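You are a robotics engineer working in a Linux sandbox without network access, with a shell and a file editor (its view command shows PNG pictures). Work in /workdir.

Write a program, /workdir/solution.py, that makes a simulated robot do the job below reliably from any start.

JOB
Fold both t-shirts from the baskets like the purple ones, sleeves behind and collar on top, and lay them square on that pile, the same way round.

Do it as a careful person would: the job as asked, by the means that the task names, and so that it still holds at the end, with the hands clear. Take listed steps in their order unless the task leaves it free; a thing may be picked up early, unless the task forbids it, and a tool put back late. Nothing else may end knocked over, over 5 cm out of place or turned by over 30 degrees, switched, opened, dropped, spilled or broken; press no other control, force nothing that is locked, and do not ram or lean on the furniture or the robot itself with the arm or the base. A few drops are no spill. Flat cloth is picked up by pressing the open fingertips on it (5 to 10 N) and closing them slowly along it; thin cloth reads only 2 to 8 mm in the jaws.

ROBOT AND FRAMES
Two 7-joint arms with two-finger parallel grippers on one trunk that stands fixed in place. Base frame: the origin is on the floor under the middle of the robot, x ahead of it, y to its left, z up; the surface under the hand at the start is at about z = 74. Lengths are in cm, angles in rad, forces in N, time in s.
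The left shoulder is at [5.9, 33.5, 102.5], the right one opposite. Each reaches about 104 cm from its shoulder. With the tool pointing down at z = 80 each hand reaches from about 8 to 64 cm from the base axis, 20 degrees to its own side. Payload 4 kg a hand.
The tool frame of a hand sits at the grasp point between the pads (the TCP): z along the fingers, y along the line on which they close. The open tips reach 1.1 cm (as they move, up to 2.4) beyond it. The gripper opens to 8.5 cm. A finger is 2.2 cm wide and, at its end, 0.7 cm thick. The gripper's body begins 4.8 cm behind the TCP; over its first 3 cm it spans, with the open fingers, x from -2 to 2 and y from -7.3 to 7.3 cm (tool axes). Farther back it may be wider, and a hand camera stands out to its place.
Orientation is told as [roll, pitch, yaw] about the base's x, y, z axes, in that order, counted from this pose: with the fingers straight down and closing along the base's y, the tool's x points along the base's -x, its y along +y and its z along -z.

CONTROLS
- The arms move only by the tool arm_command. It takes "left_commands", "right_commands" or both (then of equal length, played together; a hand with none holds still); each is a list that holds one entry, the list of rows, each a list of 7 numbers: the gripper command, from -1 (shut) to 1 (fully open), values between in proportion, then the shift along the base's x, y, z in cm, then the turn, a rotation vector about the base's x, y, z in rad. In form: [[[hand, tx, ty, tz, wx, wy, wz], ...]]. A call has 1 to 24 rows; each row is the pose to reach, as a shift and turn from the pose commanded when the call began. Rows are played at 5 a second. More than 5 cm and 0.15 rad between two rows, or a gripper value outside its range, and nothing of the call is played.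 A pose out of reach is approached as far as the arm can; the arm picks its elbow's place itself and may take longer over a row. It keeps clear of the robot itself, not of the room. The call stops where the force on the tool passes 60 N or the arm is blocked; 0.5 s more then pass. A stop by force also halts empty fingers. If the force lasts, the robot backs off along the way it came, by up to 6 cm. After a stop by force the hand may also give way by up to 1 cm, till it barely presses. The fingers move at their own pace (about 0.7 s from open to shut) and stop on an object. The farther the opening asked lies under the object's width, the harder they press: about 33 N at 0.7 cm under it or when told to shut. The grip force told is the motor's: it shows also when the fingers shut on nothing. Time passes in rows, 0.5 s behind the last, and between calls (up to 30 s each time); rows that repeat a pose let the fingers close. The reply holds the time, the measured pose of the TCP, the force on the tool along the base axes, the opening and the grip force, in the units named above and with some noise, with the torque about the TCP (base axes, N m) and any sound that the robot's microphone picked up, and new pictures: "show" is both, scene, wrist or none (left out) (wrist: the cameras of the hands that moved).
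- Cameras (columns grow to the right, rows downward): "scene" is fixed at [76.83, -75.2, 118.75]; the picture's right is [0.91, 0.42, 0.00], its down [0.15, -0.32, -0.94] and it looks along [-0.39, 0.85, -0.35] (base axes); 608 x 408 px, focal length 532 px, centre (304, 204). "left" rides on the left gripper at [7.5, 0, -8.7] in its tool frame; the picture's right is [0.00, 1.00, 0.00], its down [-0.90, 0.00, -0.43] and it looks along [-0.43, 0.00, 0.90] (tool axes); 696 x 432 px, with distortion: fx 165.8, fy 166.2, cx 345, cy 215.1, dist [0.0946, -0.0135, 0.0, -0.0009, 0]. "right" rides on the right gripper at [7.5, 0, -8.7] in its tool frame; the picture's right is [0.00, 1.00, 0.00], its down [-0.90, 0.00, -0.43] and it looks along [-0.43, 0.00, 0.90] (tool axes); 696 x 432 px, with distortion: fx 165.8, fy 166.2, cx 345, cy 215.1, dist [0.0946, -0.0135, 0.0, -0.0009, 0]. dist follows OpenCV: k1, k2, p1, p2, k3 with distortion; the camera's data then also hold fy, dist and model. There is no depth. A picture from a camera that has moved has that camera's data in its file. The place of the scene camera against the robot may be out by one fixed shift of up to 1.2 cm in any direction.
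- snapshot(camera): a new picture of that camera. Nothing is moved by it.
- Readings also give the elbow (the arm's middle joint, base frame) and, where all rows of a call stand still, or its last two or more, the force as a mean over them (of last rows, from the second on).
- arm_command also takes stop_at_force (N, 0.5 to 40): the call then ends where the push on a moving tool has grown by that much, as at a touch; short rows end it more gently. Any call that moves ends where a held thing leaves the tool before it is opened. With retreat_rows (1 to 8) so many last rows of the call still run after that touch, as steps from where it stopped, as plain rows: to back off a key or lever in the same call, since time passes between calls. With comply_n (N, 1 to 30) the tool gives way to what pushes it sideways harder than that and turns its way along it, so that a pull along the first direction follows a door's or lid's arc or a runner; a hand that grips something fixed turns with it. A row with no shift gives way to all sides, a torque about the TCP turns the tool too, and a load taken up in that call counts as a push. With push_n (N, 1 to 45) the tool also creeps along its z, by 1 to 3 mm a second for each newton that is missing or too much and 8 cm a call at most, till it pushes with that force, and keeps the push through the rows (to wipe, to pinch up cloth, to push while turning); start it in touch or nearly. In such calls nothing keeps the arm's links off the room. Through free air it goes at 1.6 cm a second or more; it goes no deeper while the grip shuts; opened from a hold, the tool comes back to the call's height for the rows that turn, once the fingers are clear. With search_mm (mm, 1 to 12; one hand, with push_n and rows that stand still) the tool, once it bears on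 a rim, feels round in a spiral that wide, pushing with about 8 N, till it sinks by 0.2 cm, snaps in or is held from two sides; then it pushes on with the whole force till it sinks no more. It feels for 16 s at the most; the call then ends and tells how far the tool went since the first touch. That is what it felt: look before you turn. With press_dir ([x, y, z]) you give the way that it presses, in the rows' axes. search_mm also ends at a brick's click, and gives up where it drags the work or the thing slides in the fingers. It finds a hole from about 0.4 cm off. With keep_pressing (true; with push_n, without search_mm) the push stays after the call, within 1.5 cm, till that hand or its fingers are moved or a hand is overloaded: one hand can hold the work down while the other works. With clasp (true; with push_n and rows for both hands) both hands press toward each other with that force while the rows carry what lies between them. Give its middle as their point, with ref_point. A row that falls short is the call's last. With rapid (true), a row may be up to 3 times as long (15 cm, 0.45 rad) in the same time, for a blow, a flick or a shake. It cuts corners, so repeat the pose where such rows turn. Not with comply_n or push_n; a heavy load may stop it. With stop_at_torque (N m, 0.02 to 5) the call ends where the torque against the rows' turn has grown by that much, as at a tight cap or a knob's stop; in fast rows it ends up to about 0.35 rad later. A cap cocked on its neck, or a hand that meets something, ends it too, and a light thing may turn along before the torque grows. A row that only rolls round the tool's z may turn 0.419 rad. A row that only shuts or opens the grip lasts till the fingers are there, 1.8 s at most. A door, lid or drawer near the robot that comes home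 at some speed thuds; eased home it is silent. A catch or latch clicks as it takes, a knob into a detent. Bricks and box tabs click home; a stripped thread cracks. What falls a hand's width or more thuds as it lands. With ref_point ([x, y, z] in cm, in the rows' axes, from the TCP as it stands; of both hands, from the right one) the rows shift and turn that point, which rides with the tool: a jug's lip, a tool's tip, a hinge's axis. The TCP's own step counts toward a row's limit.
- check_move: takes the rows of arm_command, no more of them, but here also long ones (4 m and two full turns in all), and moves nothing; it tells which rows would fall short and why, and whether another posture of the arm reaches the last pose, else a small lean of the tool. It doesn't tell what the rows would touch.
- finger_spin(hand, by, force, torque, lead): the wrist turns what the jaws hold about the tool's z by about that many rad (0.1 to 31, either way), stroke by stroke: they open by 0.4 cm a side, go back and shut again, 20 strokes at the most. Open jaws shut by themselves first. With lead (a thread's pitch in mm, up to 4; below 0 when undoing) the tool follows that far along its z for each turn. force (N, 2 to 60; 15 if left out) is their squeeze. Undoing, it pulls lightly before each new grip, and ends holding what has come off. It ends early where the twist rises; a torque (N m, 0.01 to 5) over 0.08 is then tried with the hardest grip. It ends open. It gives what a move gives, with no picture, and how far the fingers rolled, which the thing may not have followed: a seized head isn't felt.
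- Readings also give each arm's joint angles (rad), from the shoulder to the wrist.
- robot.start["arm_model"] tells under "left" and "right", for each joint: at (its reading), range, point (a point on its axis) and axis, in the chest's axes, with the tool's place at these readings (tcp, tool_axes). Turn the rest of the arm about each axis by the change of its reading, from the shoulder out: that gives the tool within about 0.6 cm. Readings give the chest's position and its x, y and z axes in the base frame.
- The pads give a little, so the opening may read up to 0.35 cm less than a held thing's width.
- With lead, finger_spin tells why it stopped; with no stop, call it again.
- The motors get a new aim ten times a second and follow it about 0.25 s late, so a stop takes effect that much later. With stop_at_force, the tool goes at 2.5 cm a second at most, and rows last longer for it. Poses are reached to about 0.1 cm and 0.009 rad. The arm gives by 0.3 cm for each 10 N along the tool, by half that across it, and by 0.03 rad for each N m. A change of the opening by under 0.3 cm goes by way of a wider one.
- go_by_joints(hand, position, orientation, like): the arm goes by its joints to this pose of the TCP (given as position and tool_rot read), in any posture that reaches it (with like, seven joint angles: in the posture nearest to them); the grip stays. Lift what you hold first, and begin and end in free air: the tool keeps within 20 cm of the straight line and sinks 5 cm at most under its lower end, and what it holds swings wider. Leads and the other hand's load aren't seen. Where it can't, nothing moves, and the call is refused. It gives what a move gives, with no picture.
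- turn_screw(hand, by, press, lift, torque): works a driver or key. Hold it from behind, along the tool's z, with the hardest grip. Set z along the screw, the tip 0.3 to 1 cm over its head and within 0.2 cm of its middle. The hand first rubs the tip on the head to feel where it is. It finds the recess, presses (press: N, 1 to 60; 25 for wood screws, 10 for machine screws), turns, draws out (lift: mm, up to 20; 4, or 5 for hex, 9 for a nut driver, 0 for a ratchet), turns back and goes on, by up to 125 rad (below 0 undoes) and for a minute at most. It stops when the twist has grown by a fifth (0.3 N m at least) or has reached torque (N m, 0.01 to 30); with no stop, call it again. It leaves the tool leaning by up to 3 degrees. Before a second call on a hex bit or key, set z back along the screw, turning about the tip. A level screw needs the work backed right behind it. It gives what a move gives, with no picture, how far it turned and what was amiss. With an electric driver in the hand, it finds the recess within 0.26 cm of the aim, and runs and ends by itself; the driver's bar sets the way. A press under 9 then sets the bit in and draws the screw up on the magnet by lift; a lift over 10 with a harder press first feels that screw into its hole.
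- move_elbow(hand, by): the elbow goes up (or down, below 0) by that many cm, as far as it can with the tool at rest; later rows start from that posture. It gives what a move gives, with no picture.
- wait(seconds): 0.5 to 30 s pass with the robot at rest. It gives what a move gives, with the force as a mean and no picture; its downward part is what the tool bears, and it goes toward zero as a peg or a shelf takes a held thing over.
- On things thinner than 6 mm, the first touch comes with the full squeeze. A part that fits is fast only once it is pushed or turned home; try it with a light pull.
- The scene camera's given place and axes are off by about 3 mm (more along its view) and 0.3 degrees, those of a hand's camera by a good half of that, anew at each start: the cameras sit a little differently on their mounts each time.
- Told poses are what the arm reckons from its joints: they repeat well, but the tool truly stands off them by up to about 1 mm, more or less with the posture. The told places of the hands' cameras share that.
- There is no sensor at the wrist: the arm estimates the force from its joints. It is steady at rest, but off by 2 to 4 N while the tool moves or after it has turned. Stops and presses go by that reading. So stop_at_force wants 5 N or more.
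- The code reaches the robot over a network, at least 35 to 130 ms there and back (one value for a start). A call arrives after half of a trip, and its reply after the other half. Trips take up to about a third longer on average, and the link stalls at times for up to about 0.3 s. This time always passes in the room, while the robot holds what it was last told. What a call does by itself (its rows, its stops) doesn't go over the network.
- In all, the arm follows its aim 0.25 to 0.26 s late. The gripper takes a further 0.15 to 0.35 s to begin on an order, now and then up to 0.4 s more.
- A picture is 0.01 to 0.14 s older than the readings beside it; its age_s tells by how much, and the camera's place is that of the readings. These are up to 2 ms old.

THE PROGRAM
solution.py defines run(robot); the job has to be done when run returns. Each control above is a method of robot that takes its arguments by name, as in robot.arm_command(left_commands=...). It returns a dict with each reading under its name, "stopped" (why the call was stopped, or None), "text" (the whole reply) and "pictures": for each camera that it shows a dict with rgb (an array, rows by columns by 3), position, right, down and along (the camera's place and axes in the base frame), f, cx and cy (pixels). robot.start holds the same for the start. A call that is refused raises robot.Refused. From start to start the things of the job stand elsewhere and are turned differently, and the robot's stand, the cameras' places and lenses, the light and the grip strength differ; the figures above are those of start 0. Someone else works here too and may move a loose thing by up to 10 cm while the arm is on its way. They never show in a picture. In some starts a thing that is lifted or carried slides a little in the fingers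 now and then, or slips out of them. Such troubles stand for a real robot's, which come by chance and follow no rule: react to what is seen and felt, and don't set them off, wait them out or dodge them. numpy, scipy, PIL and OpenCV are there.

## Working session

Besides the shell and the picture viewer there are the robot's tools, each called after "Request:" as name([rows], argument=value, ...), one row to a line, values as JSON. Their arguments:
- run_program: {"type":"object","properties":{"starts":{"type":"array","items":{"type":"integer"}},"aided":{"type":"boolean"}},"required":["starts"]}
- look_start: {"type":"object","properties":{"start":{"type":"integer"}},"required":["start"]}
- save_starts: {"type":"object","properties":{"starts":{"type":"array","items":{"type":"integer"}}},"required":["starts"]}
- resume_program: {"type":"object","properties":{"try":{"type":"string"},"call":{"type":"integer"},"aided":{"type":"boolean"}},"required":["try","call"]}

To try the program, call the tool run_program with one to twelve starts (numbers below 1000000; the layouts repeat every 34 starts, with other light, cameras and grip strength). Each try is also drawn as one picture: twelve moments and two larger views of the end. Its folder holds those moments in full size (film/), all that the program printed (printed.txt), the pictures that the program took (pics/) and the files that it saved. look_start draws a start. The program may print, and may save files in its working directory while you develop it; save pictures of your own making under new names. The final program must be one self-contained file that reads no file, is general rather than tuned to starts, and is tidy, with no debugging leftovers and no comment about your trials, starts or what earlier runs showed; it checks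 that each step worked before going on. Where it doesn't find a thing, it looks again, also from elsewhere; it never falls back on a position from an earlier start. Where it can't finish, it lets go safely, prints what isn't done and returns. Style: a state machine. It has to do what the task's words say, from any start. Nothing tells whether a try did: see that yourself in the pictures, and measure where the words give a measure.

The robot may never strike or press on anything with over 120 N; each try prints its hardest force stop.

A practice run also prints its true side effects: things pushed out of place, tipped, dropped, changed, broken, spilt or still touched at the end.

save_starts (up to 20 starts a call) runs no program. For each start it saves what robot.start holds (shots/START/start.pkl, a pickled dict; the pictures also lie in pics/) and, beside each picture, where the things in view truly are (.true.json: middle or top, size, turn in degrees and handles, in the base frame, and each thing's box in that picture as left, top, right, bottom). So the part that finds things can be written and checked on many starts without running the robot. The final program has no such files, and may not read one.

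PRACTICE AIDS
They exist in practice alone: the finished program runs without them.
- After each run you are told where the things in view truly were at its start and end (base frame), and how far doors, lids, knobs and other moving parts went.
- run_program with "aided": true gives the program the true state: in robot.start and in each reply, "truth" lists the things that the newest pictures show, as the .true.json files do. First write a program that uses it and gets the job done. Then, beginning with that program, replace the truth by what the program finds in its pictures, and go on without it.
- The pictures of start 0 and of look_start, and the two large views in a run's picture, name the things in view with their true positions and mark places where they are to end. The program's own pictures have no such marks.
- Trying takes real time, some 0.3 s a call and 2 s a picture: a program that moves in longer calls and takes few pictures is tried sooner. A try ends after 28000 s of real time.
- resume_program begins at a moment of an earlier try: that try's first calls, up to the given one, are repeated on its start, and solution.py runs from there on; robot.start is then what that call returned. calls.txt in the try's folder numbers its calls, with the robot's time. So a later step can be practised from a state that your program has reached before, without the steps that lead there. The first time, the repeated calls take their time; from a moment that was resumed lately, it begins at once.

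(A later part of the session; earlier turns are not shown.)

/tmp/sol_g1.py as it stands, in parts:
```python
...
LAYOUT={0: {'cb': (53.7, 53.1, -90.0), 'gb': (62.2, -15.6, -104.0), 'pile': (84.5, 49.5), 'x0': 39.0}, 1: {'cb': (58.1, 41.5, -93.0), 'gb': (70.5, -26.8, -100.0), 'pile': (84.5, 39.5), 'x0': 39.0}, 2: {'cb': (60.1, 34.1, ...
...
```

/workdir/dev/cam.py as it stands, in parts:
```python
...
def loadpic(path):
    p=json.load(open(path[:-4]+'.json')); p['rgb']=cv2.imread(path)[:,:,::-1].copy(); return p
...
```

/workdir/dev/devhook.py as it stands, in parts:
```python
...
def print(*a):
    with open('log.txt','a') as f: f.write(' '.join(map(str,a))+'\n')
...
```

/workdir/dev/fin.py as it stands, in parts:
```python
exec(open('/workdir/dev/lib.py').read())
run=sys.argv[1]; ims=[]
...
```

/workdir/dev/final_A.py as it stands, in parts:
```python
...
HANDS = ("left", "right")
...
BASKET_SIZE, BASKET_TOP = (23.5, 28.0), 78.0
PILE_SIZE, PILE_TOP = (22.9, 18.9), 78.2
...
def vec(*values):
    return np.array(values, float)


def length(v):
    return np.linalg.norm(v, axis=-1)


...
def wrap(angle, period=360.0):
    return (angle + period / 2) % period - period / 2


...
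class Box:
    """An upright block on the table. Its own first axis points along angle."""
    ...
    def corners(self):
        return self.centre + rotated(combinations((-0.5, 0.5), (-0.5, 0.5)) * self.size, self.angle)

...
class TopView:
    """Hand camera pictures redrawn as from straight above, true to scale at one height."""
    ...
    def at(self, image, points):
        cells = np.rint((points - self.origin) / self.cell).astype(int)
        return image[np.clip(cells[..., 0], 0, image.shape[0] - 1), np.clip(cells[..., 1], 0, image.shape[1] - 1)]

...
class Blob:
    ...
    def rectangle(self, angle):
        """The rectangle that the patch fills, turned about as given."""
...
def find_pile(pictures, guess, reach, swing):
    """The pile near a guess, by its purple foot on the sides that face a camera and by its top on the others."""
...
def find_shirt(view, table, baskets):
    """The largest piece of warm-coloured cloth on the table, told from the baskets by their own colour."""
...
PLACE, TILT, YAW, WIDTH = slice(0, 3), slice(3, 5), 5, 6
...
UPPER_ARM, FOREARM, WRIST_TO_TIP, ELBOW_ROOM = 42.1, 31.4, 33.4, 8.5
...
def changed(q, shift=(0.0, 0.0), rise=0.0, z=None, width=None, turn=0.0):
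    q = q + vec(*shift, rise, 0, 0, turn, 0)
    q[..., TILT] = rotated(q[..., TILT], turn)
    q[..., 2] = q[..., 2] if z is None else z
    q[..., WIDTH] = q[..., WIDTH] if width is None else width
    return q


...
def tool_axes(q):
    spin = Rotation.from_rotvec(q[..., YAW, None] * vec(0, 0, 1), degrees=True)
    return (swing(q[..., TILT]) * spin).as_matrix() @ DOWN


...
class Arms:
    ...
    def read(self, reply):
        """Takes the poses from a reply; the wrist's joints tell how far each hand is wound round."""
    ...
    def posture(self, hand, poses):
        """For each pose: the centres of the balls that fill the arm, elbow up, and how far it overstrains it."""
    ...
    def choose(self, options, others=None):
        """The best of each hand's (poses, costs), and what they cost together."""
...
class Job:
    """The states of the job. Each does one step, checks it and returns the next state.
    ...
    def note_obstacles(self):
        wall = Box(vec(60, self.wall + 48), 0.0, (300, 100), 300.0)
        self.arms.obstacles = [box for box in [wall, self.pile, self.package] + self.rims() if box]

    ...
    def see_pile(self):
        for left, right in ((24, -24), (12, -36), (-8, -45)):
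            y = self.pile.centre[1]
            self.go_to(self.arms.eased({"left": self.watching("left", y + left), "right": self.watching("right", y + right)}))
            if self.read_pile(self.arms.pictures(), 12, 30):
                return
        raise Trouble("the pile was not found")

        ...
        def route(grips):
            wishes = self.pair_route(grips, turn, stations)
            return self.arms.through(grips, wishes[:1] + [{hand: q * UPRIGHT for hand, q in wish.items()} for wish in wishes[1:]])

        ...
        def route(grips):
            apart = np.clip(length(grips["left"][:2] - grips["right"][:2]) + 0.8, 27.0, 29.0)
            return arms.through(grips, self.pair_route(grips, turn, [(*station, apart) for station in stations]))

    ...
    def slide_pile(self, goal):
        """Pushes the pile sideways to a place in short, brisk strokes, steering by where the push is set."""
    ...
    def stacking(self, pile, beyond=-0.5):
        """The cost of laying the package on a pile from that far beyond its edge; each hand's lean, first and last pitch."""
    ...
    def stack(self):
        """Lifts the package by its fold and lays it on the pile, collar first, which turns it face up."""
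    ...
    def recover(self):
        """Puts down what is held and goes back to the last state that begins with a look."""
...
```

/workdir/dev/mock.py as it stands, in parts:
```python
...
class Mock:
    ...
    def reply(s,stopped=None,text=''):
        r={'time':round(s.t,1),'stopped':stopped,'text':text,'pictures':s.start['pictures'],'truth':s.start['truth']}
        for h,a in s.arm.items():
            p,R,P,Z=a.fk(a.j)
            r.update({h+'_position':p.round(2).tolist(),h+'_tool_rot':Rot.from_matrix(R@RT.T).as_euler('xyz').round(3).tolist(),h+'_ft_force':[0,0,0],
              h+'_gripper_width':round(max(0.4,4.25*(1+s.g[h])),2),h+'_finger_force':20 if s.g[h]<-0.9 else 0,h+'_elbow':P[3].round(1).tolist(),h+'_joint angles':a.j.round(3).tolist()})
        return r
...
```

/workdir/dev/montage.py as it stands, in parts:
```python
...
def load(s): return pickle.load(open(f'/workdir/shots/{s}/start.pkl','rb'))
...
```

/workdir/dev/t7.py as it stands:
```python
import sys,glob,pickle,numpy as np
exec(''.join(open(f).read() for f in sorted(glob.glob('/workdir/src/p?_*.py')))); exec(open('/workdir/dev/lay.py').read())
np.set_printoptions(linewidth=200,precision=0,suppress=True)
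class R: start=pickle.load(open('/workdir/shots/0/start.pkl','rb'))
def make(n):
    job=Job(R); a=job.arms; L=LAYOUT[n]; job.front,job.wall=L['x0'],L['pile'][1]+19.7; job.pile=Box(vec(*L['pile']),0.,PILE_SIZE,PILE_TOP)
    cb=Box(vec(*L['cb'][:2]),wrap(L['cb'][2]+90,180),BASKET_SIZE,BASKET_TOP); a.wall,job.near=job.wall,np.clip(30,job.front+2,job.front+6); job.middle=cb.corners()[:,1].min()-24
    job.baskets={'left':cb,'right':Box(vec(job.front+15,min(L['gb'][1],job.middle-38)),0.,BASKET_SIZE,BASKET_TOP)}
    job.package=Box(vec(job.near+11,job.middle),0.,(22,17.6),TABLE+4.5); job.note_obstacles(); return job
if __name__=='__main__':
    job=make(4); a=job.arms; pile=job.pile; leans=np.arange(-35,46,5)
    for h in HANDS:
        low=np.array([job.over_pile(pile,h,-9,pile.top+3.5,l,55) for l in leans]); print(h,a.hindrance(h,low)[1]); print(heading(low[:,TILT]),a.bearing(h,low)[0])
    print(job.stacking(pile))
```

View /workdir/view/a.jpg

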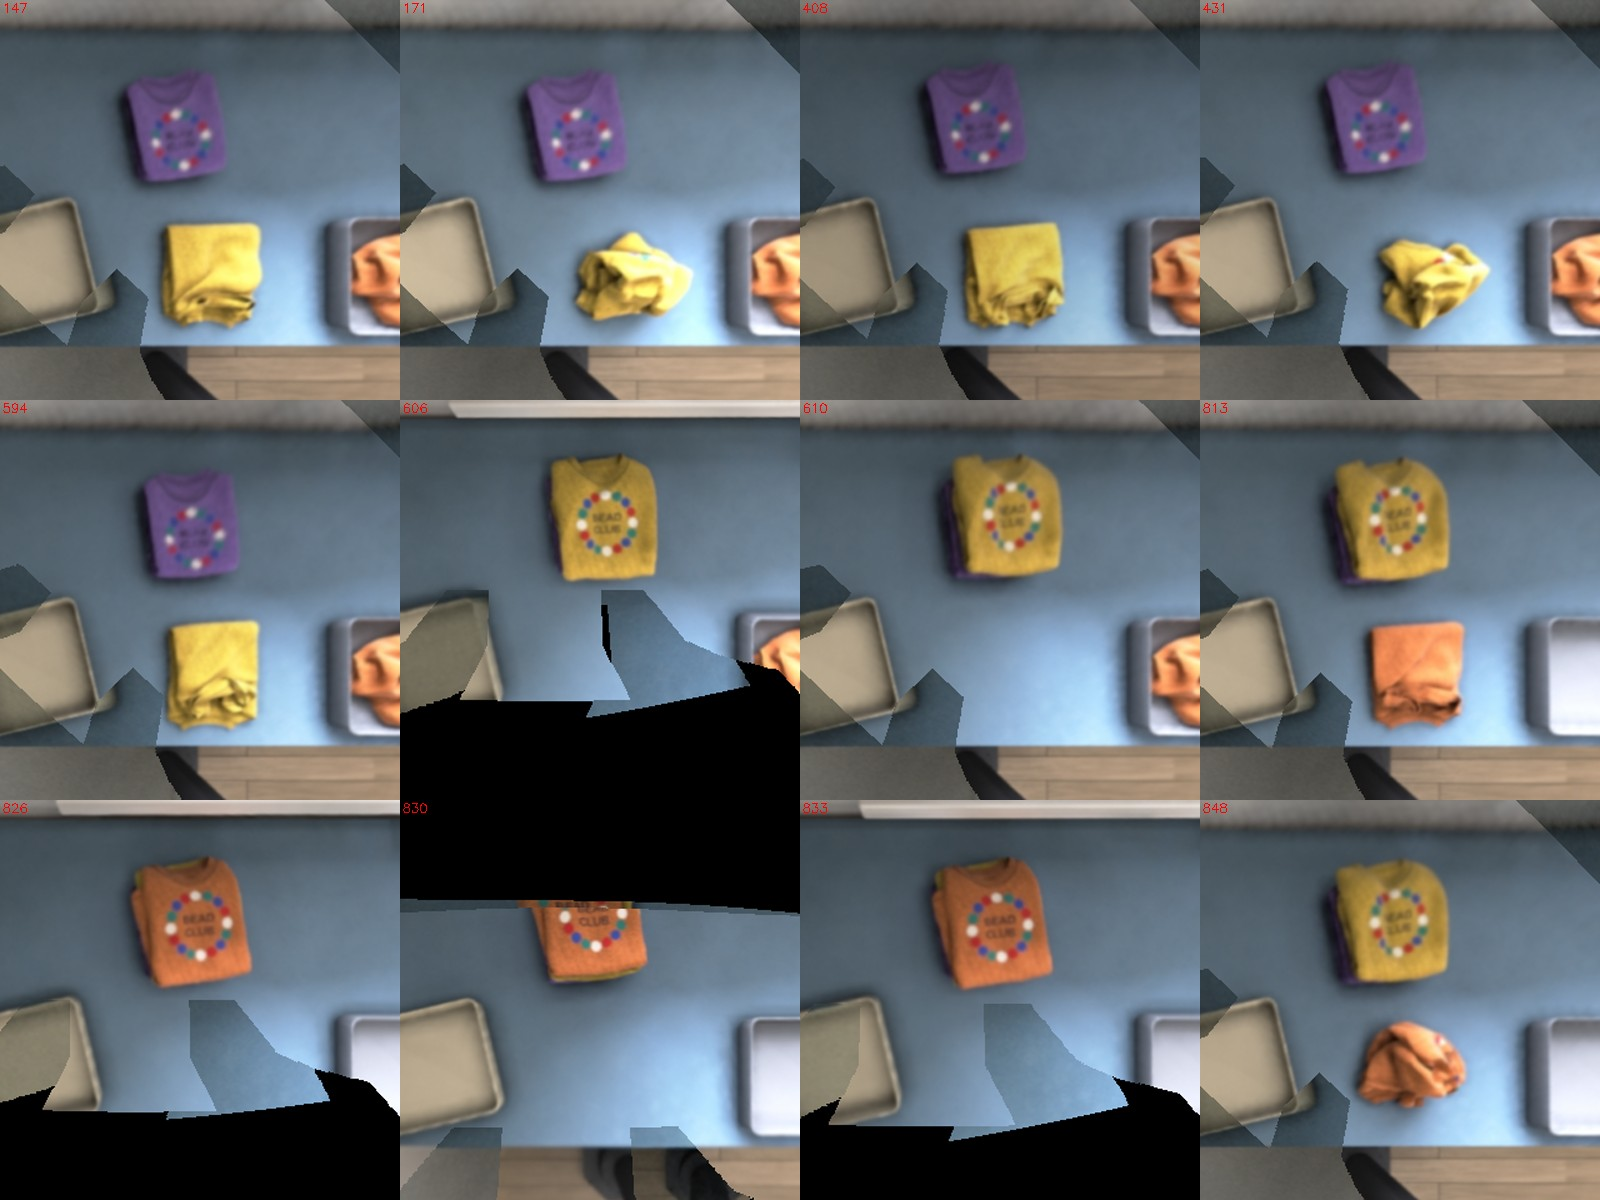

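```bash
cd /workdir; cat > /tmp/r.py <<'EOF'
exec(open('/workdir/dev/lib.py').read())
src=open('/workdir/dev/t7.py').read(); exec(src[src.index('np.set_print'):src.index("if __name__")])
np.set_printoptions(precision=1)
d='/workdir/runs/027_start699/pics/'
R.start=pickle.load(open('/workdir/shots/19/start.pkl','rb'))
for a,b in ((147,148),(408,409),(594,595)):
    job=make(19); ar=job.arms
    ps=[loadpic(d+f'{a:03d}_left.png'),loadpic(d+f'{b:03d}_right.png')]
    job.pile_home=job.pile
    job.pile=find_pile(ps,Box(vec(85,30),0.,PILE_SIZE,PILE_TOP),12,30)
    v=TopView(ps,75.2,vec(55,22),60); sh=find_shirt(v,Box(vec(70,0),0.,(65,200)),job.baskets.values()); job.package=replace(sh.rectangle(0.),top=78.5)
    job.note_obstacles()
    print('pile',job.pile.centre,job.pile.angle,'pack',job.package.centre,job.package.angle,job.package.size, 'cost',job.stacking(job.pile)[0])
    def carry(choices,route,step=0):
        grips=ar.choose(choices[0])[0]
        path=route({h:changed(q,width=0) for h,q in grips.items()})
        print('grips',grips)
        for s in path: print({h:(s[h],round(float(ar.posture(h,s[h][None])[1][0]),1), round(float(length(s[h][PLACE]-WRIST_TO_TIP*tool_axes(s[h])[:,2]-ar.shoulder[h])),1)) for h in HANDS})
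        raise Trouble
    job.carry=carry
    try: job.stack()
    except Trouble: pass
EOF
ls shots | tr '\n' ' '; python3 /tmp/r.py
```

```text
0 1 10 11 12 13 14 15 16 17 18 19 2 20 21 22 23 24 25 26 27 28 29 3 30 31 32 33 34 35 4 5 6 7 8 9 pile [85.2 28.8] 11.0 pack [54.8 21. ] 0.08774304350199279 (np.float64(20.999209673188155), np.float64(18.986960783138944)) cost 131.48031197080596
grips {'left': array([63.9, 26. , 74.5,  0. , -6. , 90.1,  4.5]), 'right': array([ 64. ,  16. ,  74.8,  -0. ,  24. , -89.9,   4.5])}
{'left': (array([61.9, 26. , 82.5,  0. , -6. , 90.1,  0. ]), 0.0, 57.4), 'right': (array([ 62. ,  16. ,  82.8,  -0. ,  24. , -89.9,   0. ]), 0.0, 67.0)}
{'left': (array([56.9, 26. , 92.5,  0. , -6. , 90.1,  0. ]), 0.0, 55.9), 'right': (array([ 57. ,  16. ,  92.8,  -0. ,  24. , -89.9,   0. ]), 0.0, 65.4)}
{'left': (array([ 56.9,  26. , 102.7,   0. ,  -6. ,  90.1,   0. ]), 0.0, 60.9), 'right': (array([ 57. ,  16. , 103. ,  -0. ,  24. , -89.9,   0. ]), 0.1, 69.3)}
{'left': (array([ 69.6,  28.9, 102.6,  18.3,  -2.4,  92.9,   0. ]), 0.0, 61.7), 'right': (array([ 70.1,  18.9, 102.8,  24. ,  32.8, -78.6,   0. ]), 0.0, 66.7)}
{'left': (array([ 82.2,  31.7, 102.4,  36.6,   1.1,  95.6,   0. ]), 0.0, 62.1), 'right': (array([ 83.2,  21.8, 102.5,  48. ,  41.6, -67.3,   0. ]), 0.0, 66.5)}
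{'left': (array([ 94.8,  34.6, 102.3,  55. ,   4.7,  98.4,   0. ]), 0.0, 64.1), 'right': (array([ 96.3,  24.7, 102.2,  69.1,  50.3, -56. ,   0. ]), 2.7, 73.8)}
{'left': (array([94.8, 34.6, 96.3, 55. ,  4.7, 98.4,  0. ]), 0.0, 62.6), 'right': (array([ 96.3,  24.7,  96.2,  69.1,  50.3, -56. ,   0. ]), 2.7, 73.9)}
{'left': (array([84.7, 32.6, 88.8, 55. ,  4.7, 98.4,  0. ]), 0.0, 51.5), 'right': (array([ 86.3,  22.7,  88.9,  57.2,  43.7, -61.4,   0. ]), 0.0, 66.0)}
{'left': (array([78.9, 31.5, 82.5, 55. ,  4.7, 98.4,  0. ]), 0.0, 45.5), 'right': (array([ 80.5,  21.6,  82.7,  44.5,  38.2, -65.8,   0. ]), 0.0, 63.9)}
{'left': (array([75.8, 30.9, 80.3, 55. ,  4.7, 98.4,  0. ]), 0.0, 42.6), 'right': (array([ 77.4,  21. ,  80.5,  44.5,  38.2, -65.8,   0. ]), 0.0, 61.1)}
pile [87. 29.] 11.0 pack [54.5 20.6] 6.103589116521276 (np.float64(20.898190072043477), np.float64(18.73776153665536)) cost 212.22116299021602
grips {'left': array([63.1, 26.5, 74.5,  0.6, -6. , 96.1,  4.5]), 'right': array([ 64.2,  16.6,  74.8,  -2.6,  23.9, -83.9,   4.5])}
{'left': (array([61.1, 26.3, 82.5,  0.6, -6. , 96.1,  0. ]), 0.0, 56.2), 'right': (array([ 62.2,  16.4,  82.8,  -2.6,  23.9, -83.9,   0. ]), 0.1, 68.6)}
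{'left': (array([56.1, 25.8, 92.5,  0.6, -6. , 96.1,  0. ]), 0.0, 54.9), 'right': (array([ 57.2,  15.8,  92.8,  -2.6,  23.9, -83.9,   0. ]), 0.0, 66.6)}
{'left': (array([ 56.1,  25.8, 102.6,   0.6,  -6. ,  96.1,   0. ]), 0.0, 59.9), 'right': (array([ 57.2,  15.8, 102.9,  -2.6,  23.9, -83.9,   0. ]), 0.1, 70.4)}
{'left': (array([ 69.6,  28.8, 102.5,  18.7,  -2.4,  96.9,   0. ]), 0.0, 61.5), 'right': (array([ 70.8,  18.8, 102.7,  23.3,  32.2, -74.6,   0. ]), 0.0, 67.7)}
{'left': (array([ 83.1,  31.8, 102.3,  36.8,   1.2,  97.6,   0. ]), 0.0, 62.7), 'right': (array([ 84.5,  21.9, 102.4,  49.1,  40.5, -65.3,   0. ]), 0.0, 67.4)}
{'left': (array([ 96.5,  34.8, 102.2,  55. ,   4.7,  98.4,   0. ]), 0.0, 65.7), 'right': (array([ 98.1,  24.9, 102.1,  69.1,  50.3, -56. ,   0. ]), 4.3, 75.4)}
{'left': (array([96.5, 34.8, 96.2, 55. ,  4.7, 98.4,  0. ]), 0.0, 64.3), 'right': (array([ 98.1,  24.9,  96.1,  69.1,  50.3, -56. ,   0. ]), 4.4, 75.5)}
{'left': (array([86.5, 32.8, 88.7, 55. ,  4.7, 98.4,  0. ]), 0.0, 53.3), 'right': (array([ 88.1,  22.9,  88.8,  57.2,  43.7, -61.4,   0. ]), 0.0, 67.6)}
{'left': (array([80.7, 31.7, 82.5, 55. ,  4.7, 98.4,  0. ]), 0.0, 47.4), 'right': (array([ 82.4,  21.8,  82.7,  44.5,  38.2, -65.8,   0. ]), 0.0, 65.5)}
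{'left': (array([77.6, 31.1, 80.3, 55. ,  4.7, 98.4,  0. ]), 0.0, 44.4), 'right': (array([ 79.2,  21.2,  80.5,  44.5,  38.2, -65.8,   0. ]), 0.0, 62.7)}
pile [86.  25.9] 5.5 pack [54.7 20.3] 0.8104792726059467 (np.float64(22.01548030503287), np.float64(18.512294202295934)) cost 66.5560554749216
grips {'left': array([64.4, 25.4, 74.5,  0.1, -6. , 90.8,  4.5]), 'right': array([ 64.5,  15.4,  74.8,  -0.3,  24. , -89.2,   4.5])}
{'left': (array([62.4, 25.4, 82.5,  0.1, -6. , 90.8,  0. ]), 0.0, 57.8), 'right': (array([ 62.5,  15.4,  82.8,  -0.3,  24. , -89.2,   0. ]), 0.0, 67.2)}
{'left': (array([57.4, 25.3, 92.5,  0.1, -6. , 90.8,  0. ]), 0.0, 56.3), 'right': (array([ 57.5,  15.3,  92.8,  -0.3,  24. , -89.2,   0. ]), 0.0, 65.6)}
{'left': (array([ 57.4,  25.3, 103.7,   0.1,  -6. ,  90.8,   0. ]), 0.0, 61.8), 'right': (array([ 57.5,  15.3, 104.1,  -0.3,  24. , -89.2,   0. ]), 0.1, 69.9)}
{'left': (array([ 70.5,  27.1, 103.6,  18.4,  -4.2,  91.5,   0. ]), 0.0, 63.0), 'right': (array([ 70.7,  17.1, 103.8,  25.2,  31. , -80. ,   0. ]), 0.0, 66.7)}
{'left': (array([ 83.5,  28.9, 103.4,  36.8,  -2.4,  92.2,   0. ]), 0.0, 63.7), 'right': (array([ 84. ,  18.9, 103.5,  50.7,  38. , -70.8,   0. ]), 0.0, 65.7)}
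{'left': (array([ 96.6,  30.7, 103.3,  55.1,  -0.6,  92.9,   0. ]), 0.0, 66.1), 'right': (array([ 97.2,  20.7, 103.3,  73.6,  43.5, -61.5,   0. ]), 1.3, 72.4)}
{'left': (array([96.6, 30.7, 97.3, 55.1, -0.6, 92.9,  0. ]), 0.0, 64.5), 'right': (array([ 97.2,  20.7,  97.3,  73.6,  43.5, -61.5,   0. ]), 1.2, 72.4)}
{'left': (array([85.9, 29.7, 89.3, 55.1, -0.6, 92.9,  0. ]), 0.0, 52.7), 'right': (array([ 86.5,  19.7,  89.4,  61.1,  38. , -66.9,   0. ]), 0.0, 64.4)}
{'left': (array([79.5, 29. , 82.5, 55.1, -0.6, 92.9,  0. ]), 0.0, 46.0), 'right': (array([ 80.1,  19.1,  82.7,  48. ,  33.8, -71.3,   0. ]), 0.0, 62.0)}
{'left': (array([76.3, 28.7, 80.3, 55.1, -0.6, 92.9,  0. ]), 0.0, 43.0), 'right': (array([ 77. ,  18.8,  80.5,  48. ,  33.8, -71.3,   0. ]), 0.0, 59.4)}
```

View /workdir/runs/027_start699/film/04_269s.png

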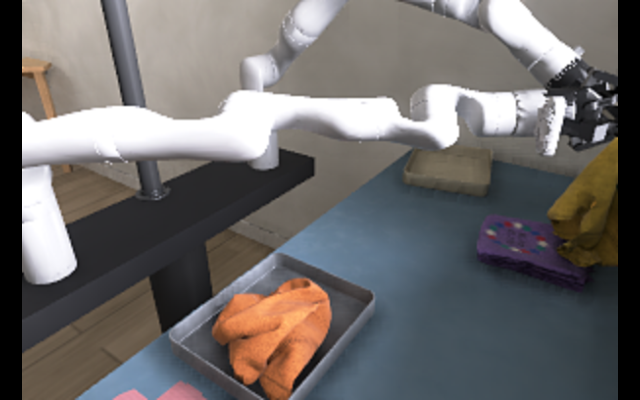

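```bash
cd /workdir; cat > dev/track.py <<'EOF'
exec(open('/workdir/dev/lib.py').read())
import json
for n in map(int,sys.argv[2:]):
    d=f'/workdir/runs/{sys.argv[1]}_start{n}/pics/'; L=LAYOUT[n%34]
    fs=[f for f in sorted(glob.glob(d+'*.png')) if 'scene' not in f][2:]
    pairs=[(a,b) for a,b in zip(fs,fs[1:]) if 'left' in a and 'right' in b and int(b.split('/')[-1][:3])-int(a.split('/')[-1][:3])<3]
    pos=lambda f: np.array(json.load(open(f[:-4]+'.json'))['position'])
    low=[min(pos(a)[2],pos(b)[2])<97 for a,b in pairs]
    pile=Box(vec(*L['pile']),0.,PILE_SIZE,PILE_TOP); out=f'{n} home {L["pile"]}: '
    for i,(a,b) in enumerate(pairs):
        if low[i] or (i and low[i-1]):
            f=find_pile([loadpic(a),loadpic(b)],pile,9.5,12)
            if f: pile=f
            out+=f"{a.split('/')[-1][:3]}{'p' if low[i] else 's'}({pile.centre[0]:.1f},{pile.centre[1]:.1f},{pile.angle:+.0f}){'' if f else '?'} "+('' if low[i] else '| ')
    print(out,flush=True)
EOF
(time python3 dev/track.py 027 699 694 700 > /tmp/t1.txt) 2>&1 & python3 dev/track.py 027 698 712 693 704 > /tmp/t2.txt; wait; cat /tmp/t1.txt /tmp/t2.txt
```

```text
real	0m14.358s
user	0m11.989s
sys	0m1.418s
699 home (84.5, 59.5): 120p(84.6,52.6,+7) 123p(84.0,45.0,+8) 126p(84.5,37.8,+0) 129p(85.3,30.6,+10) 133p(85.1,28.9,+10) 138s(85.4,29.0,+10) | 177p(85.9,35.8,+0) 180p(86.9,44.5,+0) 183p(86.2,52.1,-0) 186p(85.3,56.8,+0) 192s(84.7,56.9,+6) | 386p(84.7,49.5,+0) 389p(85.0,42.6,+10) 392p(86.0,35.2,+10) 395p(86.5,29.0,+8) 400s(87.0,29.1,+10) | 436p(87.0,36.0,+0) 439p(87.5,44.5,-2) 442p(86.6,52.1,+0) 445p(86.2,56.4,+0) 449s(85.6,56.7,+2) | 568p(84.6,49.3,+4) 572p(84.9,41.9,+7) 575p(85.0,34.5,+7) 578p(85.6,27.1,+7) 581p(86.1,26.2,+4) 586s(85.9,26.0,+6) | 616p(85.9,26.0,+6)? 621s(86.6,33.1,-2) | 626p(86.6,33.1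,-2)? 631s(85.9,40.9,-2) | 636p(85.9,40.9,-2)? 641s(85.3,48.9,-1) | 646p(85.3,48.9,-1)? 652s(85.1,56.5,-2) | 791p(85.8,49.1,+4) 794p(86.1,42.2,+7) 797p(85.7,34.6,+3) 800p(85.3,28.6,+4) 805s(85.6,28.2,+7) | 853p(85.6,28.2,+7)? 858s(86.6,35.5,-6) | 864p(86.6,35.5,-6)? 869s(86.4,43.5,-0) | 874p(86.4,43.5,-0)? 879s(85.8,51.1,-2) | 884p(85.8,51.1,-2)? 889s(85.4,56.8,-2) | 
694 home (84.5, 39.5): 130p(85.0,32.6,+4) 133p(84.4,28.2,-2) 136p(84.9,26.7,+0) 141s(84.9,26.3,+0) | 165p(84.9,26.3,+0)? 169s(85.2,34.8,-4) | 175p(85.2,34.8,-4)? 179s(84.8,36.7,-2) | 266p(85.3,29.8,+1) 269p(85.1,27.1,+2) 273s(84.7,26.9,+2) | 296p(84.7,26.9,+2)? 300s(84.6,34.9,-1) | 306p(84.7,39.2,-2) 311s(84.3,40.0,+0) | 
700 home (84.5, 39.5): 119p(85.0,32.3,+0) 122p(84.6,27.0,-2) 128s(84.6,26.8,+0) | 151p(85.4,34.1,-6) 155p(85.4,34.1,-6)? 159s(84.8,36.7,+2) | 266p(85.5,29.3,-2) 269p(85.1,26.6,-0) 275s(84.9,26.7,+2) | 297p(84.9,26.7,+2)? 302s(84.7,34.0,-0) | 307p(85.0,38.9,-2) 311s(84.8,39.4,-0) | 
698 home (94.5, 49.5): 120p(94.6,42.3,+5) 123p(94.2,34.9,+7) 126p(94.2,27.0,+4) 130p(94.5,19.6,+7) 133p(95.0,12.9,+0) 136p(94.6,5.0,+7) 139p(95.1,1.1,+0) 146s(95.6,0.7,+0) | 171p(95.7,7.3,-2) 174p(95.5,14.4,-4) 181p(95.5,14.4,-4)? 186s(94.2,21.5,+4) | 192p(94.2,21.5,+4)? 196s(94.7,28.3,+0) | 202p(94.7,28.3,+0)? 206s(94.8,36.0,-2) | 212p(94.8,36.0,-2)? 216s(94.9,43.1,-2) | 222p(94.9,43.1,-2)? 228s(94.5,46.4,+0) | 326p(95.2,38.8,+2) 329p(95.2,38.8,+2)? 332p(95.2,38.8,+2)? 336p(95.2,38.8,+2)? 339p(95.2,38.8,+2)? 342p(95.2,38.8,+2)? 348s(95.2,38.8,+2)? | 370p(95.2,38.8,+2)? 373p(95.2,38.8,+2)? 380p(95.2,38.8,+2)? 385s(95.2,38.8,+2)? | 390p(95.2,38.8,+2)? 395s(94.1,28.5,-2) | 400p(94.1,28.5,-2)? 404s(94.2,35.8,-3) | 409p(94.2,35.8,-3)? 415s(94.3,44.3,-0) | 420p(94.3,44.3,-0)? 425s(93.9,51.4,+0) | 
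712 home (89.5, 54.5): 115p(89.0,47.3,+0) 118p(90.6,40.4,+7) 121p(90.4,32.3,+8) 124p(90.7,24.2,+8) 128p(90.5,16.3,+2) 131p(90.5,15.0,+0) 136s(91.5,14.6,+0) | 170p(91.5,14.6,+0)? 174s(92.3,21.0,-2) | 180p(92.3,21.0,-2)? 184s(91.4,27.8,+1) | 190p(91.4,27.8,+1)? 194s(91.0,34.9,+0) | 199p(91.0,34.9,+0)? 204s(90.8,42.0,+2) | 209p(90.8,42.0,+2)? 215s(91.1,49.7,+0) | 220p(91.1,49.7,+0)? 224s(90.7,51.9,+0) | 335p(90.7,51.9,+0)? 340s(90.8,44.0,+2) | 345p(90.8,44.0,+2)? 350s(90.2,35.7,-2) | 356p(90.2,35.7,-2)? 361s(90.1,27.4,-2) | 366p(90.1,27.4,-2)? 371s(90.4,19.1,+0) | 377p(90.4,19.1,+0)? 382s(90.2,16.6,-0) | 408p(90.2,16.6,-0)? 413s(90.5,23.5,+0) | 419p(90.5,23.5,+0)? 424s(90.4,30.1,-2) | 429p(90.4,30.1,-2)? 434s(90.2,36.9,-0) | 439p(90.2,36.9,-0)? 444s(90.1,44.4,+1) | 449p(90.1,44.4,+1)? 453s(90.2,52.1,+0) | 458p(90.2,52.1,+0)? 463s(90.0,54.7,+2) | 
693 home (84.5, 59.5): 117p(83.4,52.3,+2) 120p(85.3,44.9,+7) 123p(85.1,37.3,+8) 127p(85.6,29.0,+0) 130p(86.1,26.1,+10) 135s(86.0,26.0,+8) | 168p(86.0,26.0,+8)? 172s(86.7,32.9,+2) | 178p(86.7,32.9,+2)? 182s(86.3,40.0,+0) | 188p(86.3,40.0,+0)? 193s(86.1,47.5,+0) | 199p(86.1,47.5,+0)? 204s(85.7,55.3,+2) | 210p(85.7,55.3,+2)? 214s(85.6,56.6,+2) | 325p(85.7,49.2,-1) 328p(86.2,42.9,+0) 332p(85.3,35.3,-1) 335p(85.6,28.8,+0) 338p(85.0,25.6,-1) 343s(84.8,24.7,+0) | 366p(84.8,24.7,+0)? 371s(85.1,31.5,+0) | 376p(85.1,31.5,+0)? 380s(84.9,38.8,+0) | 386p(84.9,38.8,+0)? 391s(85.2,46.1,+0) | 396p(85.2,46.1,+0)? 400s(85.3,53.8,+0) | 406p(85.3,53.8,+0)? 410s(85.2,59.9,-2) | 
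704 home (79.5, 44.5): 115p(79.6,37.6,+2) 119p(79.7,32.1,+3) 123s(80.0,32.1,+2) | 147p(79.8,39.4,-0) 151p(79.6,42.0,-0) 155s(79.7,42.3,+0) | 242p(79.6,34.9,+4) 247s(79.9,35.0,+4) | 270p(79.5,42.1,+0) 273p(79.3,44.7,-0) 277s(79.6,45.2,+0) | 
```

```bash
cd /workdir; cat dev/mockall.sh dev/mk.sh; cat dev/mock.py | head -170
```

```text
#!/bin/bash
cd /workdir/dev; export OMP_NUM_THREADS=1 OPENBLAS_NUM_THREADS=1
echo "$@" | tr ' ' '\n' | xargs -P2 -I{} sh -c 'python3 mock.py {} 2>&1 | grep -v "^Both" | cut -c1-420; grep -h "TROUBLE\|Error" /tmp/mock_start{}/log.txt | cut -c1-200 | head -3'
#!/bin/bash
cd /workdir/dev; cat ../src/p?_*.py hook.py lay.py "$@" > /workdir/solution.py
"""Kinematics-only stand-in for the robot: dry-runs motion code."""
import numpy as np, pickle, json, sys, os, runpy
from scipy.spatial.transform import Rotation as Rot
exec(open('/workdir/dev/lay.py').read())
RT=np.diag([-1.,1.,-1.])
def rv(v):
    a=np.linalg.norm(v)
    if a<1e-12: return np.eye(3)
    k=v/a; K=np.array([[0,-k[2],k[1]],[k[2],0,-k[0]],[-k[1],k[0],0]])
    return np.eye(3)+np.sin(a)*K+(1-np.cos(a))*K@K
class Arm:
    def __init__(s,m,chest):
        s.at=np.array(m['at']); s.pt=np.array(m['point'])+chest; s.ax=np.array(m['axis']); s.ax/=np.linalg.norm(s.ax,axis=1)[:,None]
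        s.rng=np.array(m['range']); s.tcp=np.array(m['tcp'])+chest; s.R=Rot.from_matrix(np.array(m['tool_axes']).T).as_matrix(); s.j=s.at.copy()
    def fk(s,j):
        R=np.eye(3); t=np.zeros(3); P=[]; Z=[]
        for i in range(7):
            P.append(R@s.pt[i]+t); Z.append(R@s.ax[i]); Q=rv(s.ax[i]*(j[i]-s.at[i]))
            t=t+R@(s.pt[i]-Q@s.pt[i]); R=R@Q
        return R@s.tcp+t,R@s.R,np.array(P),np.array(Z)
    def ik(s,p,R,j=None,its=30,pull=0.0):
        j=s.j.copy() if j is None else j.copy()
        for it in range(its):
            c,M,P,Z=s.fk(j); e=np.r_[p-c,30*Rot.from_matrix(R@M.T).as_rotvec()]
            if it>1 and np.linalg.norm(e)<0.02: break
            J=np.vstack([np.cross(Z,c-P).T,30*Z.T]); Ji=J.T@np.linalg.inv(J@J.T+0.5*np.eye(6))
            d=Ji@e
            if it<2: d+=(np.eye(7)-Ji@J)@(-pull*np.array([0,0,1,0,1,0,0])*j)
            d*=min(1,0.3/max(np.abs(d).max(),1e-9)); j=np.clip(j+d,s.rng[:,0],s.rng[:,1])
        c,M,P,Z=s.fk(j)
        return j,np.linalg.norm(p-c),Rot.from_matrix(R@M.T).magnitude()
class Refused(Exception): pass
def segd(a,b,c,d):
    t=np.linspace(0,1,9)[:,None]; X=a+(b-a)*t; Y=c+(d-c)*t
    return np.linalg.norm(X[:,None]-Y[None],axis=2).min()
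class Mock:
    Refused=Refused
    def __init__(s,n):
        s.start=pickle.load(open(f'/workdir/shots/{n%34}/start.pkl','rb')); th={}
        for c in ('scene','right','left'):
            for t in json.load(open(f'/workdir/shots/{n%34}/pics/000_{c}.true.json'))['things']: th[t['name']]=t
        s.th=th; s.start['truth']=list(th.values())
        s.arm={h:Arm(s.start['arm_model'][h],np.array(s.start['chest position'])) for h in ('left','right')}
        s.g={'left':1,'right':1}; s.t=0; s.warn=set(); s.wall=LAYOUT[n%34]['pile'][1]+17; s.n=0; s.W={}; s.J2={}
    def reply(s,stopped=None,text=''):
        r={'time':round(s.t,1),'stopped':stopped,'text':text,'pictures':s.start['pictures'],'truth':s.start['truth']}
        for h,a in s.arm.items():
            p,R,P,Z=a.fk(a.j)
            r.update({h+'_position':p.round(2).tolist(),h+'_tool_rot':Rot.from_matrix(R@RT.T).as_euler('xyz').round(3).tolist(),h+'_ft_force':[0,0,0],
              h+'_gripper_width':round(max(0.4,4.25*(1+s.g[h])),2),h+'_finger_force':20 if s.g[h]<-0.9 else 0,h+'_elbow':P[3].round(1).tolist(),h+'_joint angles':a.j.round(3).tolist()})
        return r
    def segs(s,h):
        p,R,P,Z=s.arm[h].fk(s.arm[h].j)
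        return [(P[1],P[3],5),(P[3],P[5],4.7),(P[5],p-12*R[:,2],4.7),(p-12*R[:,2],p-2*R[:,2],3.5),(p+R@[7.5,0,-8.7],p+R@[5,0,-12],2.2)]
    def check(s):
        L,Rr=s.segs('left'),s.segs('right')
        d=min(segd(a,b,c,e)-r-q for a,b,r in L for c,e,q in Rr)
        if d<1: s.warn.add(f"call {s.n}: arms close {d:.0f}")
        w=[max(a[1],b[1])+(r+2 if i<2 else r)-s.wall-3 for i,(a,b,r) in enumerate(L)]
        for h in s.arm:
            j=s.arm[h].j
            if j[1]<0.0: s.J2[s.n]=min(s.J2.get(s.n,0),round(float(j[1]),2))
        if max(w)>0: s.W[s.n]=max(s.W.get(s.n,(0,0)),(round(max(w),1),int(np.argmax(w))))
        for S in (L,Rr):
            if min(min(a[2],b[2])-r for a,b,r in S[:3]+S[4:])<75: s.warn.add(f'call {s.n}: table')
    def arm_command(s,left_commands=None,right_commands=None,**kw):
        s.n+=1; C={h:np.array(c[0]) for h,c in (('left',left_commands),('right',right_commands)) if c}; B={}
        k=3 if kw.get('rapid') else 1
        for h,c in C.items():
            if not 1<=len(c)<=24: raise Refused('rows')
            prev=np.zeros(7)
            for r in c:
                if np.linalg.norm(r[1:4]-prev[1:4])>5*k or Rot.from_matrix(rv(r[4:])@rv(prev[4:]).T).magnitude()>0.15*k or abs(r[0])>1: raise Refused('step')
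                prev=r
            B[h]=s.arm[h].fk(s.arm[h].j)[:2]
        for i in range(len(c)):
            s.t+=0.2
            for h,c in C.items():
                a=s.arm[h]; a.j,e,w=a.ik(B[h][0]+c[i,1:4],rv(c[i,4:])@B[h][1]); s.g[h]=c[i,0]
                if e>0.5 or w>0.03:
                    s.warn.add(f'call {s.n}: {h} short by {e:.1f} {w:.2f} j={a.j.round(2)}'); return s.reply(text='short by')
            s.check()
        s.t+=0.55
        return s.reply()
    def check_move(s,left_commands=None,right_commands=None):
        for h,c in (('left',left_commands),('right',right_commands)):
            if c:
                c=np.array(c[0]); d=np.linalg.norm(np.diff(np.vstack([np.zeros(3),c[:,1:4]]),axis=0),axis=1).sum()
                if d>400 or len(c)>=24: s.warn.add(f'check {s.n}: {d:.0f} cm {len(c)} rows')
        return {'text':'every row is in reach','stopped':None}
    def go_by_joints(s,hand,position,orientation,like):
        s.n+=1; s.t+=2; s.G=getattr(s,'G',0)+1; a=s.arm[hand]; R=Rot.from_euler('xyz',orientation).as_matrix()@RT
        a.j,e,w=a.ik(np.array(position),R,np.array(like),100)
        if e>0.5: s.warn.add(f'call {s.n}: gbj fail')
        return s.reply()
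    def move_elbow(s,hand,by):
        s.n+=1; s.t+=1.5; s.warn.add(f'call {s.n}: move_elbow'); a=s.arm[hand]; p,R=a.fk(a.j)[:2]
        for it in range(200):
            c,M,P,Z=a.fk(a.j); n=np.linalg.svd(np.vstack([np.cross(Z,c-P).T,30*Z.T]))[2][-1]
            dz=a.fk(a.j+0.01*n)[2][3,2]-a.fk(a.j-0.01*n)[2][3,2]
            if abs(dz)<0.004: break
            a.j=a.ik(p,R,a.j+0.03*n*np.sign(dz*by))[0]
        return s.reply()
    def snapshot(s,camera): return s.reply()
    def wait(s,seconds): s.t+=seconds; return s.reply()
if __name__=='__main__':
    for n in map(int,sys.argv[1:]):
        d=f'/tmp/mock_start{n}'; os.makedirs(d,exist_ok=True); os.chdir(d)
        if os.path.exists('log.txt'): os.remove('log.txt')
        m=Mock(n)
        try: runpy.run_path('/workdir/solution.py')['run'](m)
        except Exception as e:
            import traceback; print(''.join(traceback.format_exc().splitlines(True)[-7:]))
        print(n,'t',round(m.t),'calls',m.n,'j2',m.J2,'gbj',getattr(m,'G',0),sorted(m.warn),'wall',{k:(float(a),b) for k,(a,b) in m.W.items()})
```

```bash
cd /workdir; cat > /tmp/e.py <<'EOF'
exec(open('/workdir/dev/lib.py').read())
import importlib.util
sp=importlib.util.spec_from_file_location('mock','/workdir/dev/mock.py'); mk=importlib.util.module_from_spec(sp); sp.loader.exec_module(mk)
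np.set_printoptions(linewidth=200,precision=1,suppress=True)
def make(n,dy=0,dw=0,da=0,dx=0):
    m=mk.Mock(n); job=Job(m); a=job.arms; a.read(m.reply()); L=LAYOUT[n]; job.front,job.wall=L['x0'],L['pile'][1]+19.7+dw; job.pile=Box(vec(*L['pile'])+(dx,dy),da,PILE_SIZE,PILE_TOP)
    cb=Box(vec(*L['cb'][:2]),wrap(L['cb'][2]+90,180),BASKET_SIZE,BASKET_TOP); a.wall,job.near=job.wall,np.clip(30,job.front+2,job.front+6); job.middle=cb.corners()[:,1].min()-24
    job.baskets={'left':cb,'right':Box(vec(job.front+15,min(L['gb'][1],job.middle-38)),0.,BASKET_SIZE,BASKET_TOP)}
    job.read_pile=lambda *a:(job.note_obstacles(),True)[1]
    job.note_obstacles(); return job,m
if __name__=='__main__':
  for n in map(int,sys.argv[1:]):
    for dy,dw,da,top in ((0,0,0,0),(0.4,-0.5,-3,3),(0.4,-1.0,0,0)):
        job,m=make(n,dy,dw,da); job.pile=replace(job.pile,top=job.pile.top+top); res=[]
        for k in range(5):
            try:
                job.see_pile(); job.slide_pile(replace(job.pile,centre=job.pile.centre-vec(0,8))); res.append('ok'); break
            except Trouble as t:
                res.append(f"{str(t)[:12]} el{m.reply()['left_elbow'][1]-job.wall:.1f} at{job.arms.at['left']}"); job.recover()
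        print(n,dy,dw,da,res,m.W,[w for w in m.warn if 'elbow' not in w],flush=True)
EOF
export OMP_NUM_THREADS=1; (python3 /tmp/e.py 22 9 5 2 > /tmp/e1.txt 2>&1 &  python3 /tmp/e.py 28 3 27 29 1 >/tmp/e2.txt 2>&1; wait); cat /tmp/e1.txt /tmp/e2.txt
```

```text
22 0 0 0 ['ok'] {} []
22 0.4 -0.5 -3 ['ok'] {} []
22 0.4 -1.0 0 ['ok'] {} []
9 0 0 0 ['ok'] {} []
9 0.4 -0.5 -3 ['ok'] {} []
9 0.4 -1.0 0 ['ok'] {} []
5 0 0 0 ['ok'] {} []
5 0.4 -0.5 -3 ['ok'] {} []
5 0.4 -1.0 0 ['ok'] {} []
2 0 0 0 ['ok'] {} []
2 0.4 -0.5 -3 ['ok'] {4: (np.float64(0.3), 1), 5: (np.float64(0.3), 1), 7: (np.float64(0.3), 1)} []
2 0.4 -1.0 0 ['ok'] {} []
28 0 0 0 ['ok'] {} []
28 0.4 -0.5 -3 ['ok'] {} []
28 0.4 -1.0 0 ['ok'] {} []
3 0 0 0 ['ok'] {} []
3 0.4 -0.5 -3 ['ok'] {4: (np.float64(0.3), 1), 5: (np.float64(0.3), 1), 7: (np.float64(0.3), 1)} []
3 0.4 -1.0 0 ['ok'] {} []
27 0 0 0 ['ok'] {} []
27 0.4 -0.5 -3 ['ok'] {5: (np.float64(0.3), 1), 6: (np.float64(0.3), 1), 7: (np.float64(0.3), 1)} []
27 0.4 -1.0 0 ['ok'] {} []
29 0 0 0 ['ok'] {} []
29 0.4 -0.5 -3 ['ok'] {} []
29 0.4 -1.0 0 ['ok'] {} []
1 0 0 0 ['ok'] {} []
1 0.4 -0.5 -3 ['ok'] {3: (np.float64(0.0), 1), 4: (np.float64(0.0), 1), 5: (np.float64(0.0), 1)} []
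1 0.4 -1.0 0 ['ok'] {} []
```

```bash
cd /workdir; cat > /tmp/c.py <<'EOF'
src=open('/workdir/dev/t7.py').read(); exec(src[:src.index("if __name__")])
import time
for n,xs in ((18,(94.5,95.6,97)),(32,(89.5,91.5)),(19,(84.5,86.5)),(22,(69.5,))):
  for x in xs:
    for ang in (0,6,-5):
        job=make(n); ys=np.arange(35,-14,-4.); t=time.time()
        print(n,x,ang,np.array([job.stacking(replace(job.pile,centre=vec(x,y),angle=ang))[0] for y in ys]),round(time.time()-t,1))
print(ys)
EOF
python3 /tmp/c.py
```

```text
18 94.5 0 [642. 534. 428. 331. 243. 157.  82.  19.  18.  18.  19.  70. 143.] 1.1
18 94.5 6 [696. 587. 480. 383. 292. 206. 130.  56.  18.  18.  18.  21.  91.] 1.1
18 94.5 -5 [595. 487. 382. 287. 198. 114.  40.  19.  18.  18.  40. 110. 183.] 1.1
18 95.6 0 [692. 584. 479. 382. 294. 210. 136.  65.  21.  21.  57. 124. 196.] 1.1
18 95.6 6 [746. 637. 531. 434. 343. 258. 184. 110.  48.  21.  21.  74. 144.] 1.1
18 95.6 -5 [645. 537. 433. 338. 250. 167.  94.  24.  21.  37.  95. 163. 236.] 1.1
18 97 0 [769. 648. 545. 449. 360. 277. 204. 134.  74.  71. 127. 192. 264.] 1.1
18 97 6 [819. 700. 596. 501. 409. 326. 251. 179. 118.  63.  78. 143. 212.] 1.1
18 97 -5 [731. 602. 499. 405. 316. 234. 163.  93.  64. 108. 164. 231. 304.] 1.1
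32 89.5 0 [421. 308. 204. 102.  14.  11.  10.   9.   9.   8.   9.   9.  11.] 1.1
32 89.5 6 [476. 363. 256. 154.  61.  13.  11.   9.   9.   8.   9.   9.  10.] 1.2
32 89.5 -5 [373. 262. 157.  56.  12.  11.  10.   9.   8.   8.   9.  10.  12.] 1.1
32 91.5 0 [508. 397. 292. 193. 103.  16.  13.  12.  12.  12.  12.  13.  15.] 1.1
32 91.5 6 [563. 452. 344. 244. 153.  64.  14.  13.  12.  12.  12.  12.  14.] 1.1
32 91.5 -5 [460. 351. 246. 148.  59.  15.  13.  12.  12.  12.  13.  14.  39.] 1.1
19 84.5 0 [208.  91.  11.   8.   6.   4.   4.   3.   3.   3.   3.   3.   5.] 1.1
19 84.5 6 [263. 146.  37.  10.   7.   6.   5.   3.   3.   3.   3.   3.   4.] 1.1
19 84.5 -5 [160.  44.   9.   7.   5.   4.   3.   3.   3.   3.   3.   4.   5.] 1.1
19 86.5 0 [291. 177.  70.  11.   8.   7.   6.   6.   5.   5.   6.   5.   7.] 1.1
19 86.5 6 [346. 231. 124.  19.   9.   8.   6.   6.   5.   5.   5.   6.   6.] 1.0
19 86.5 -5 [243. 130.  24.  10.   8.   7.   6.   5.   5.   5.   5.   6.   7.] 1.0
22 69.5 0 [7. 5. 5. 5. 4. 3. 3. 3. 1. 1. 3. 3. 4.] 1.1
22 69.5 6 [8. 6. 5. 4. 4. 3. 3. 3. 1. 1. 3. 3. 3.] 1.1
22 69.5 -5 [5. 5. 5. 5. 3. 3. 3. 2. 1. 1. 3. 3. 4.] 1.1
[ 35.  31.  27.  23.  19.  15.  11.   7.   3.  -1.  -5.  -9. -13.]
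```

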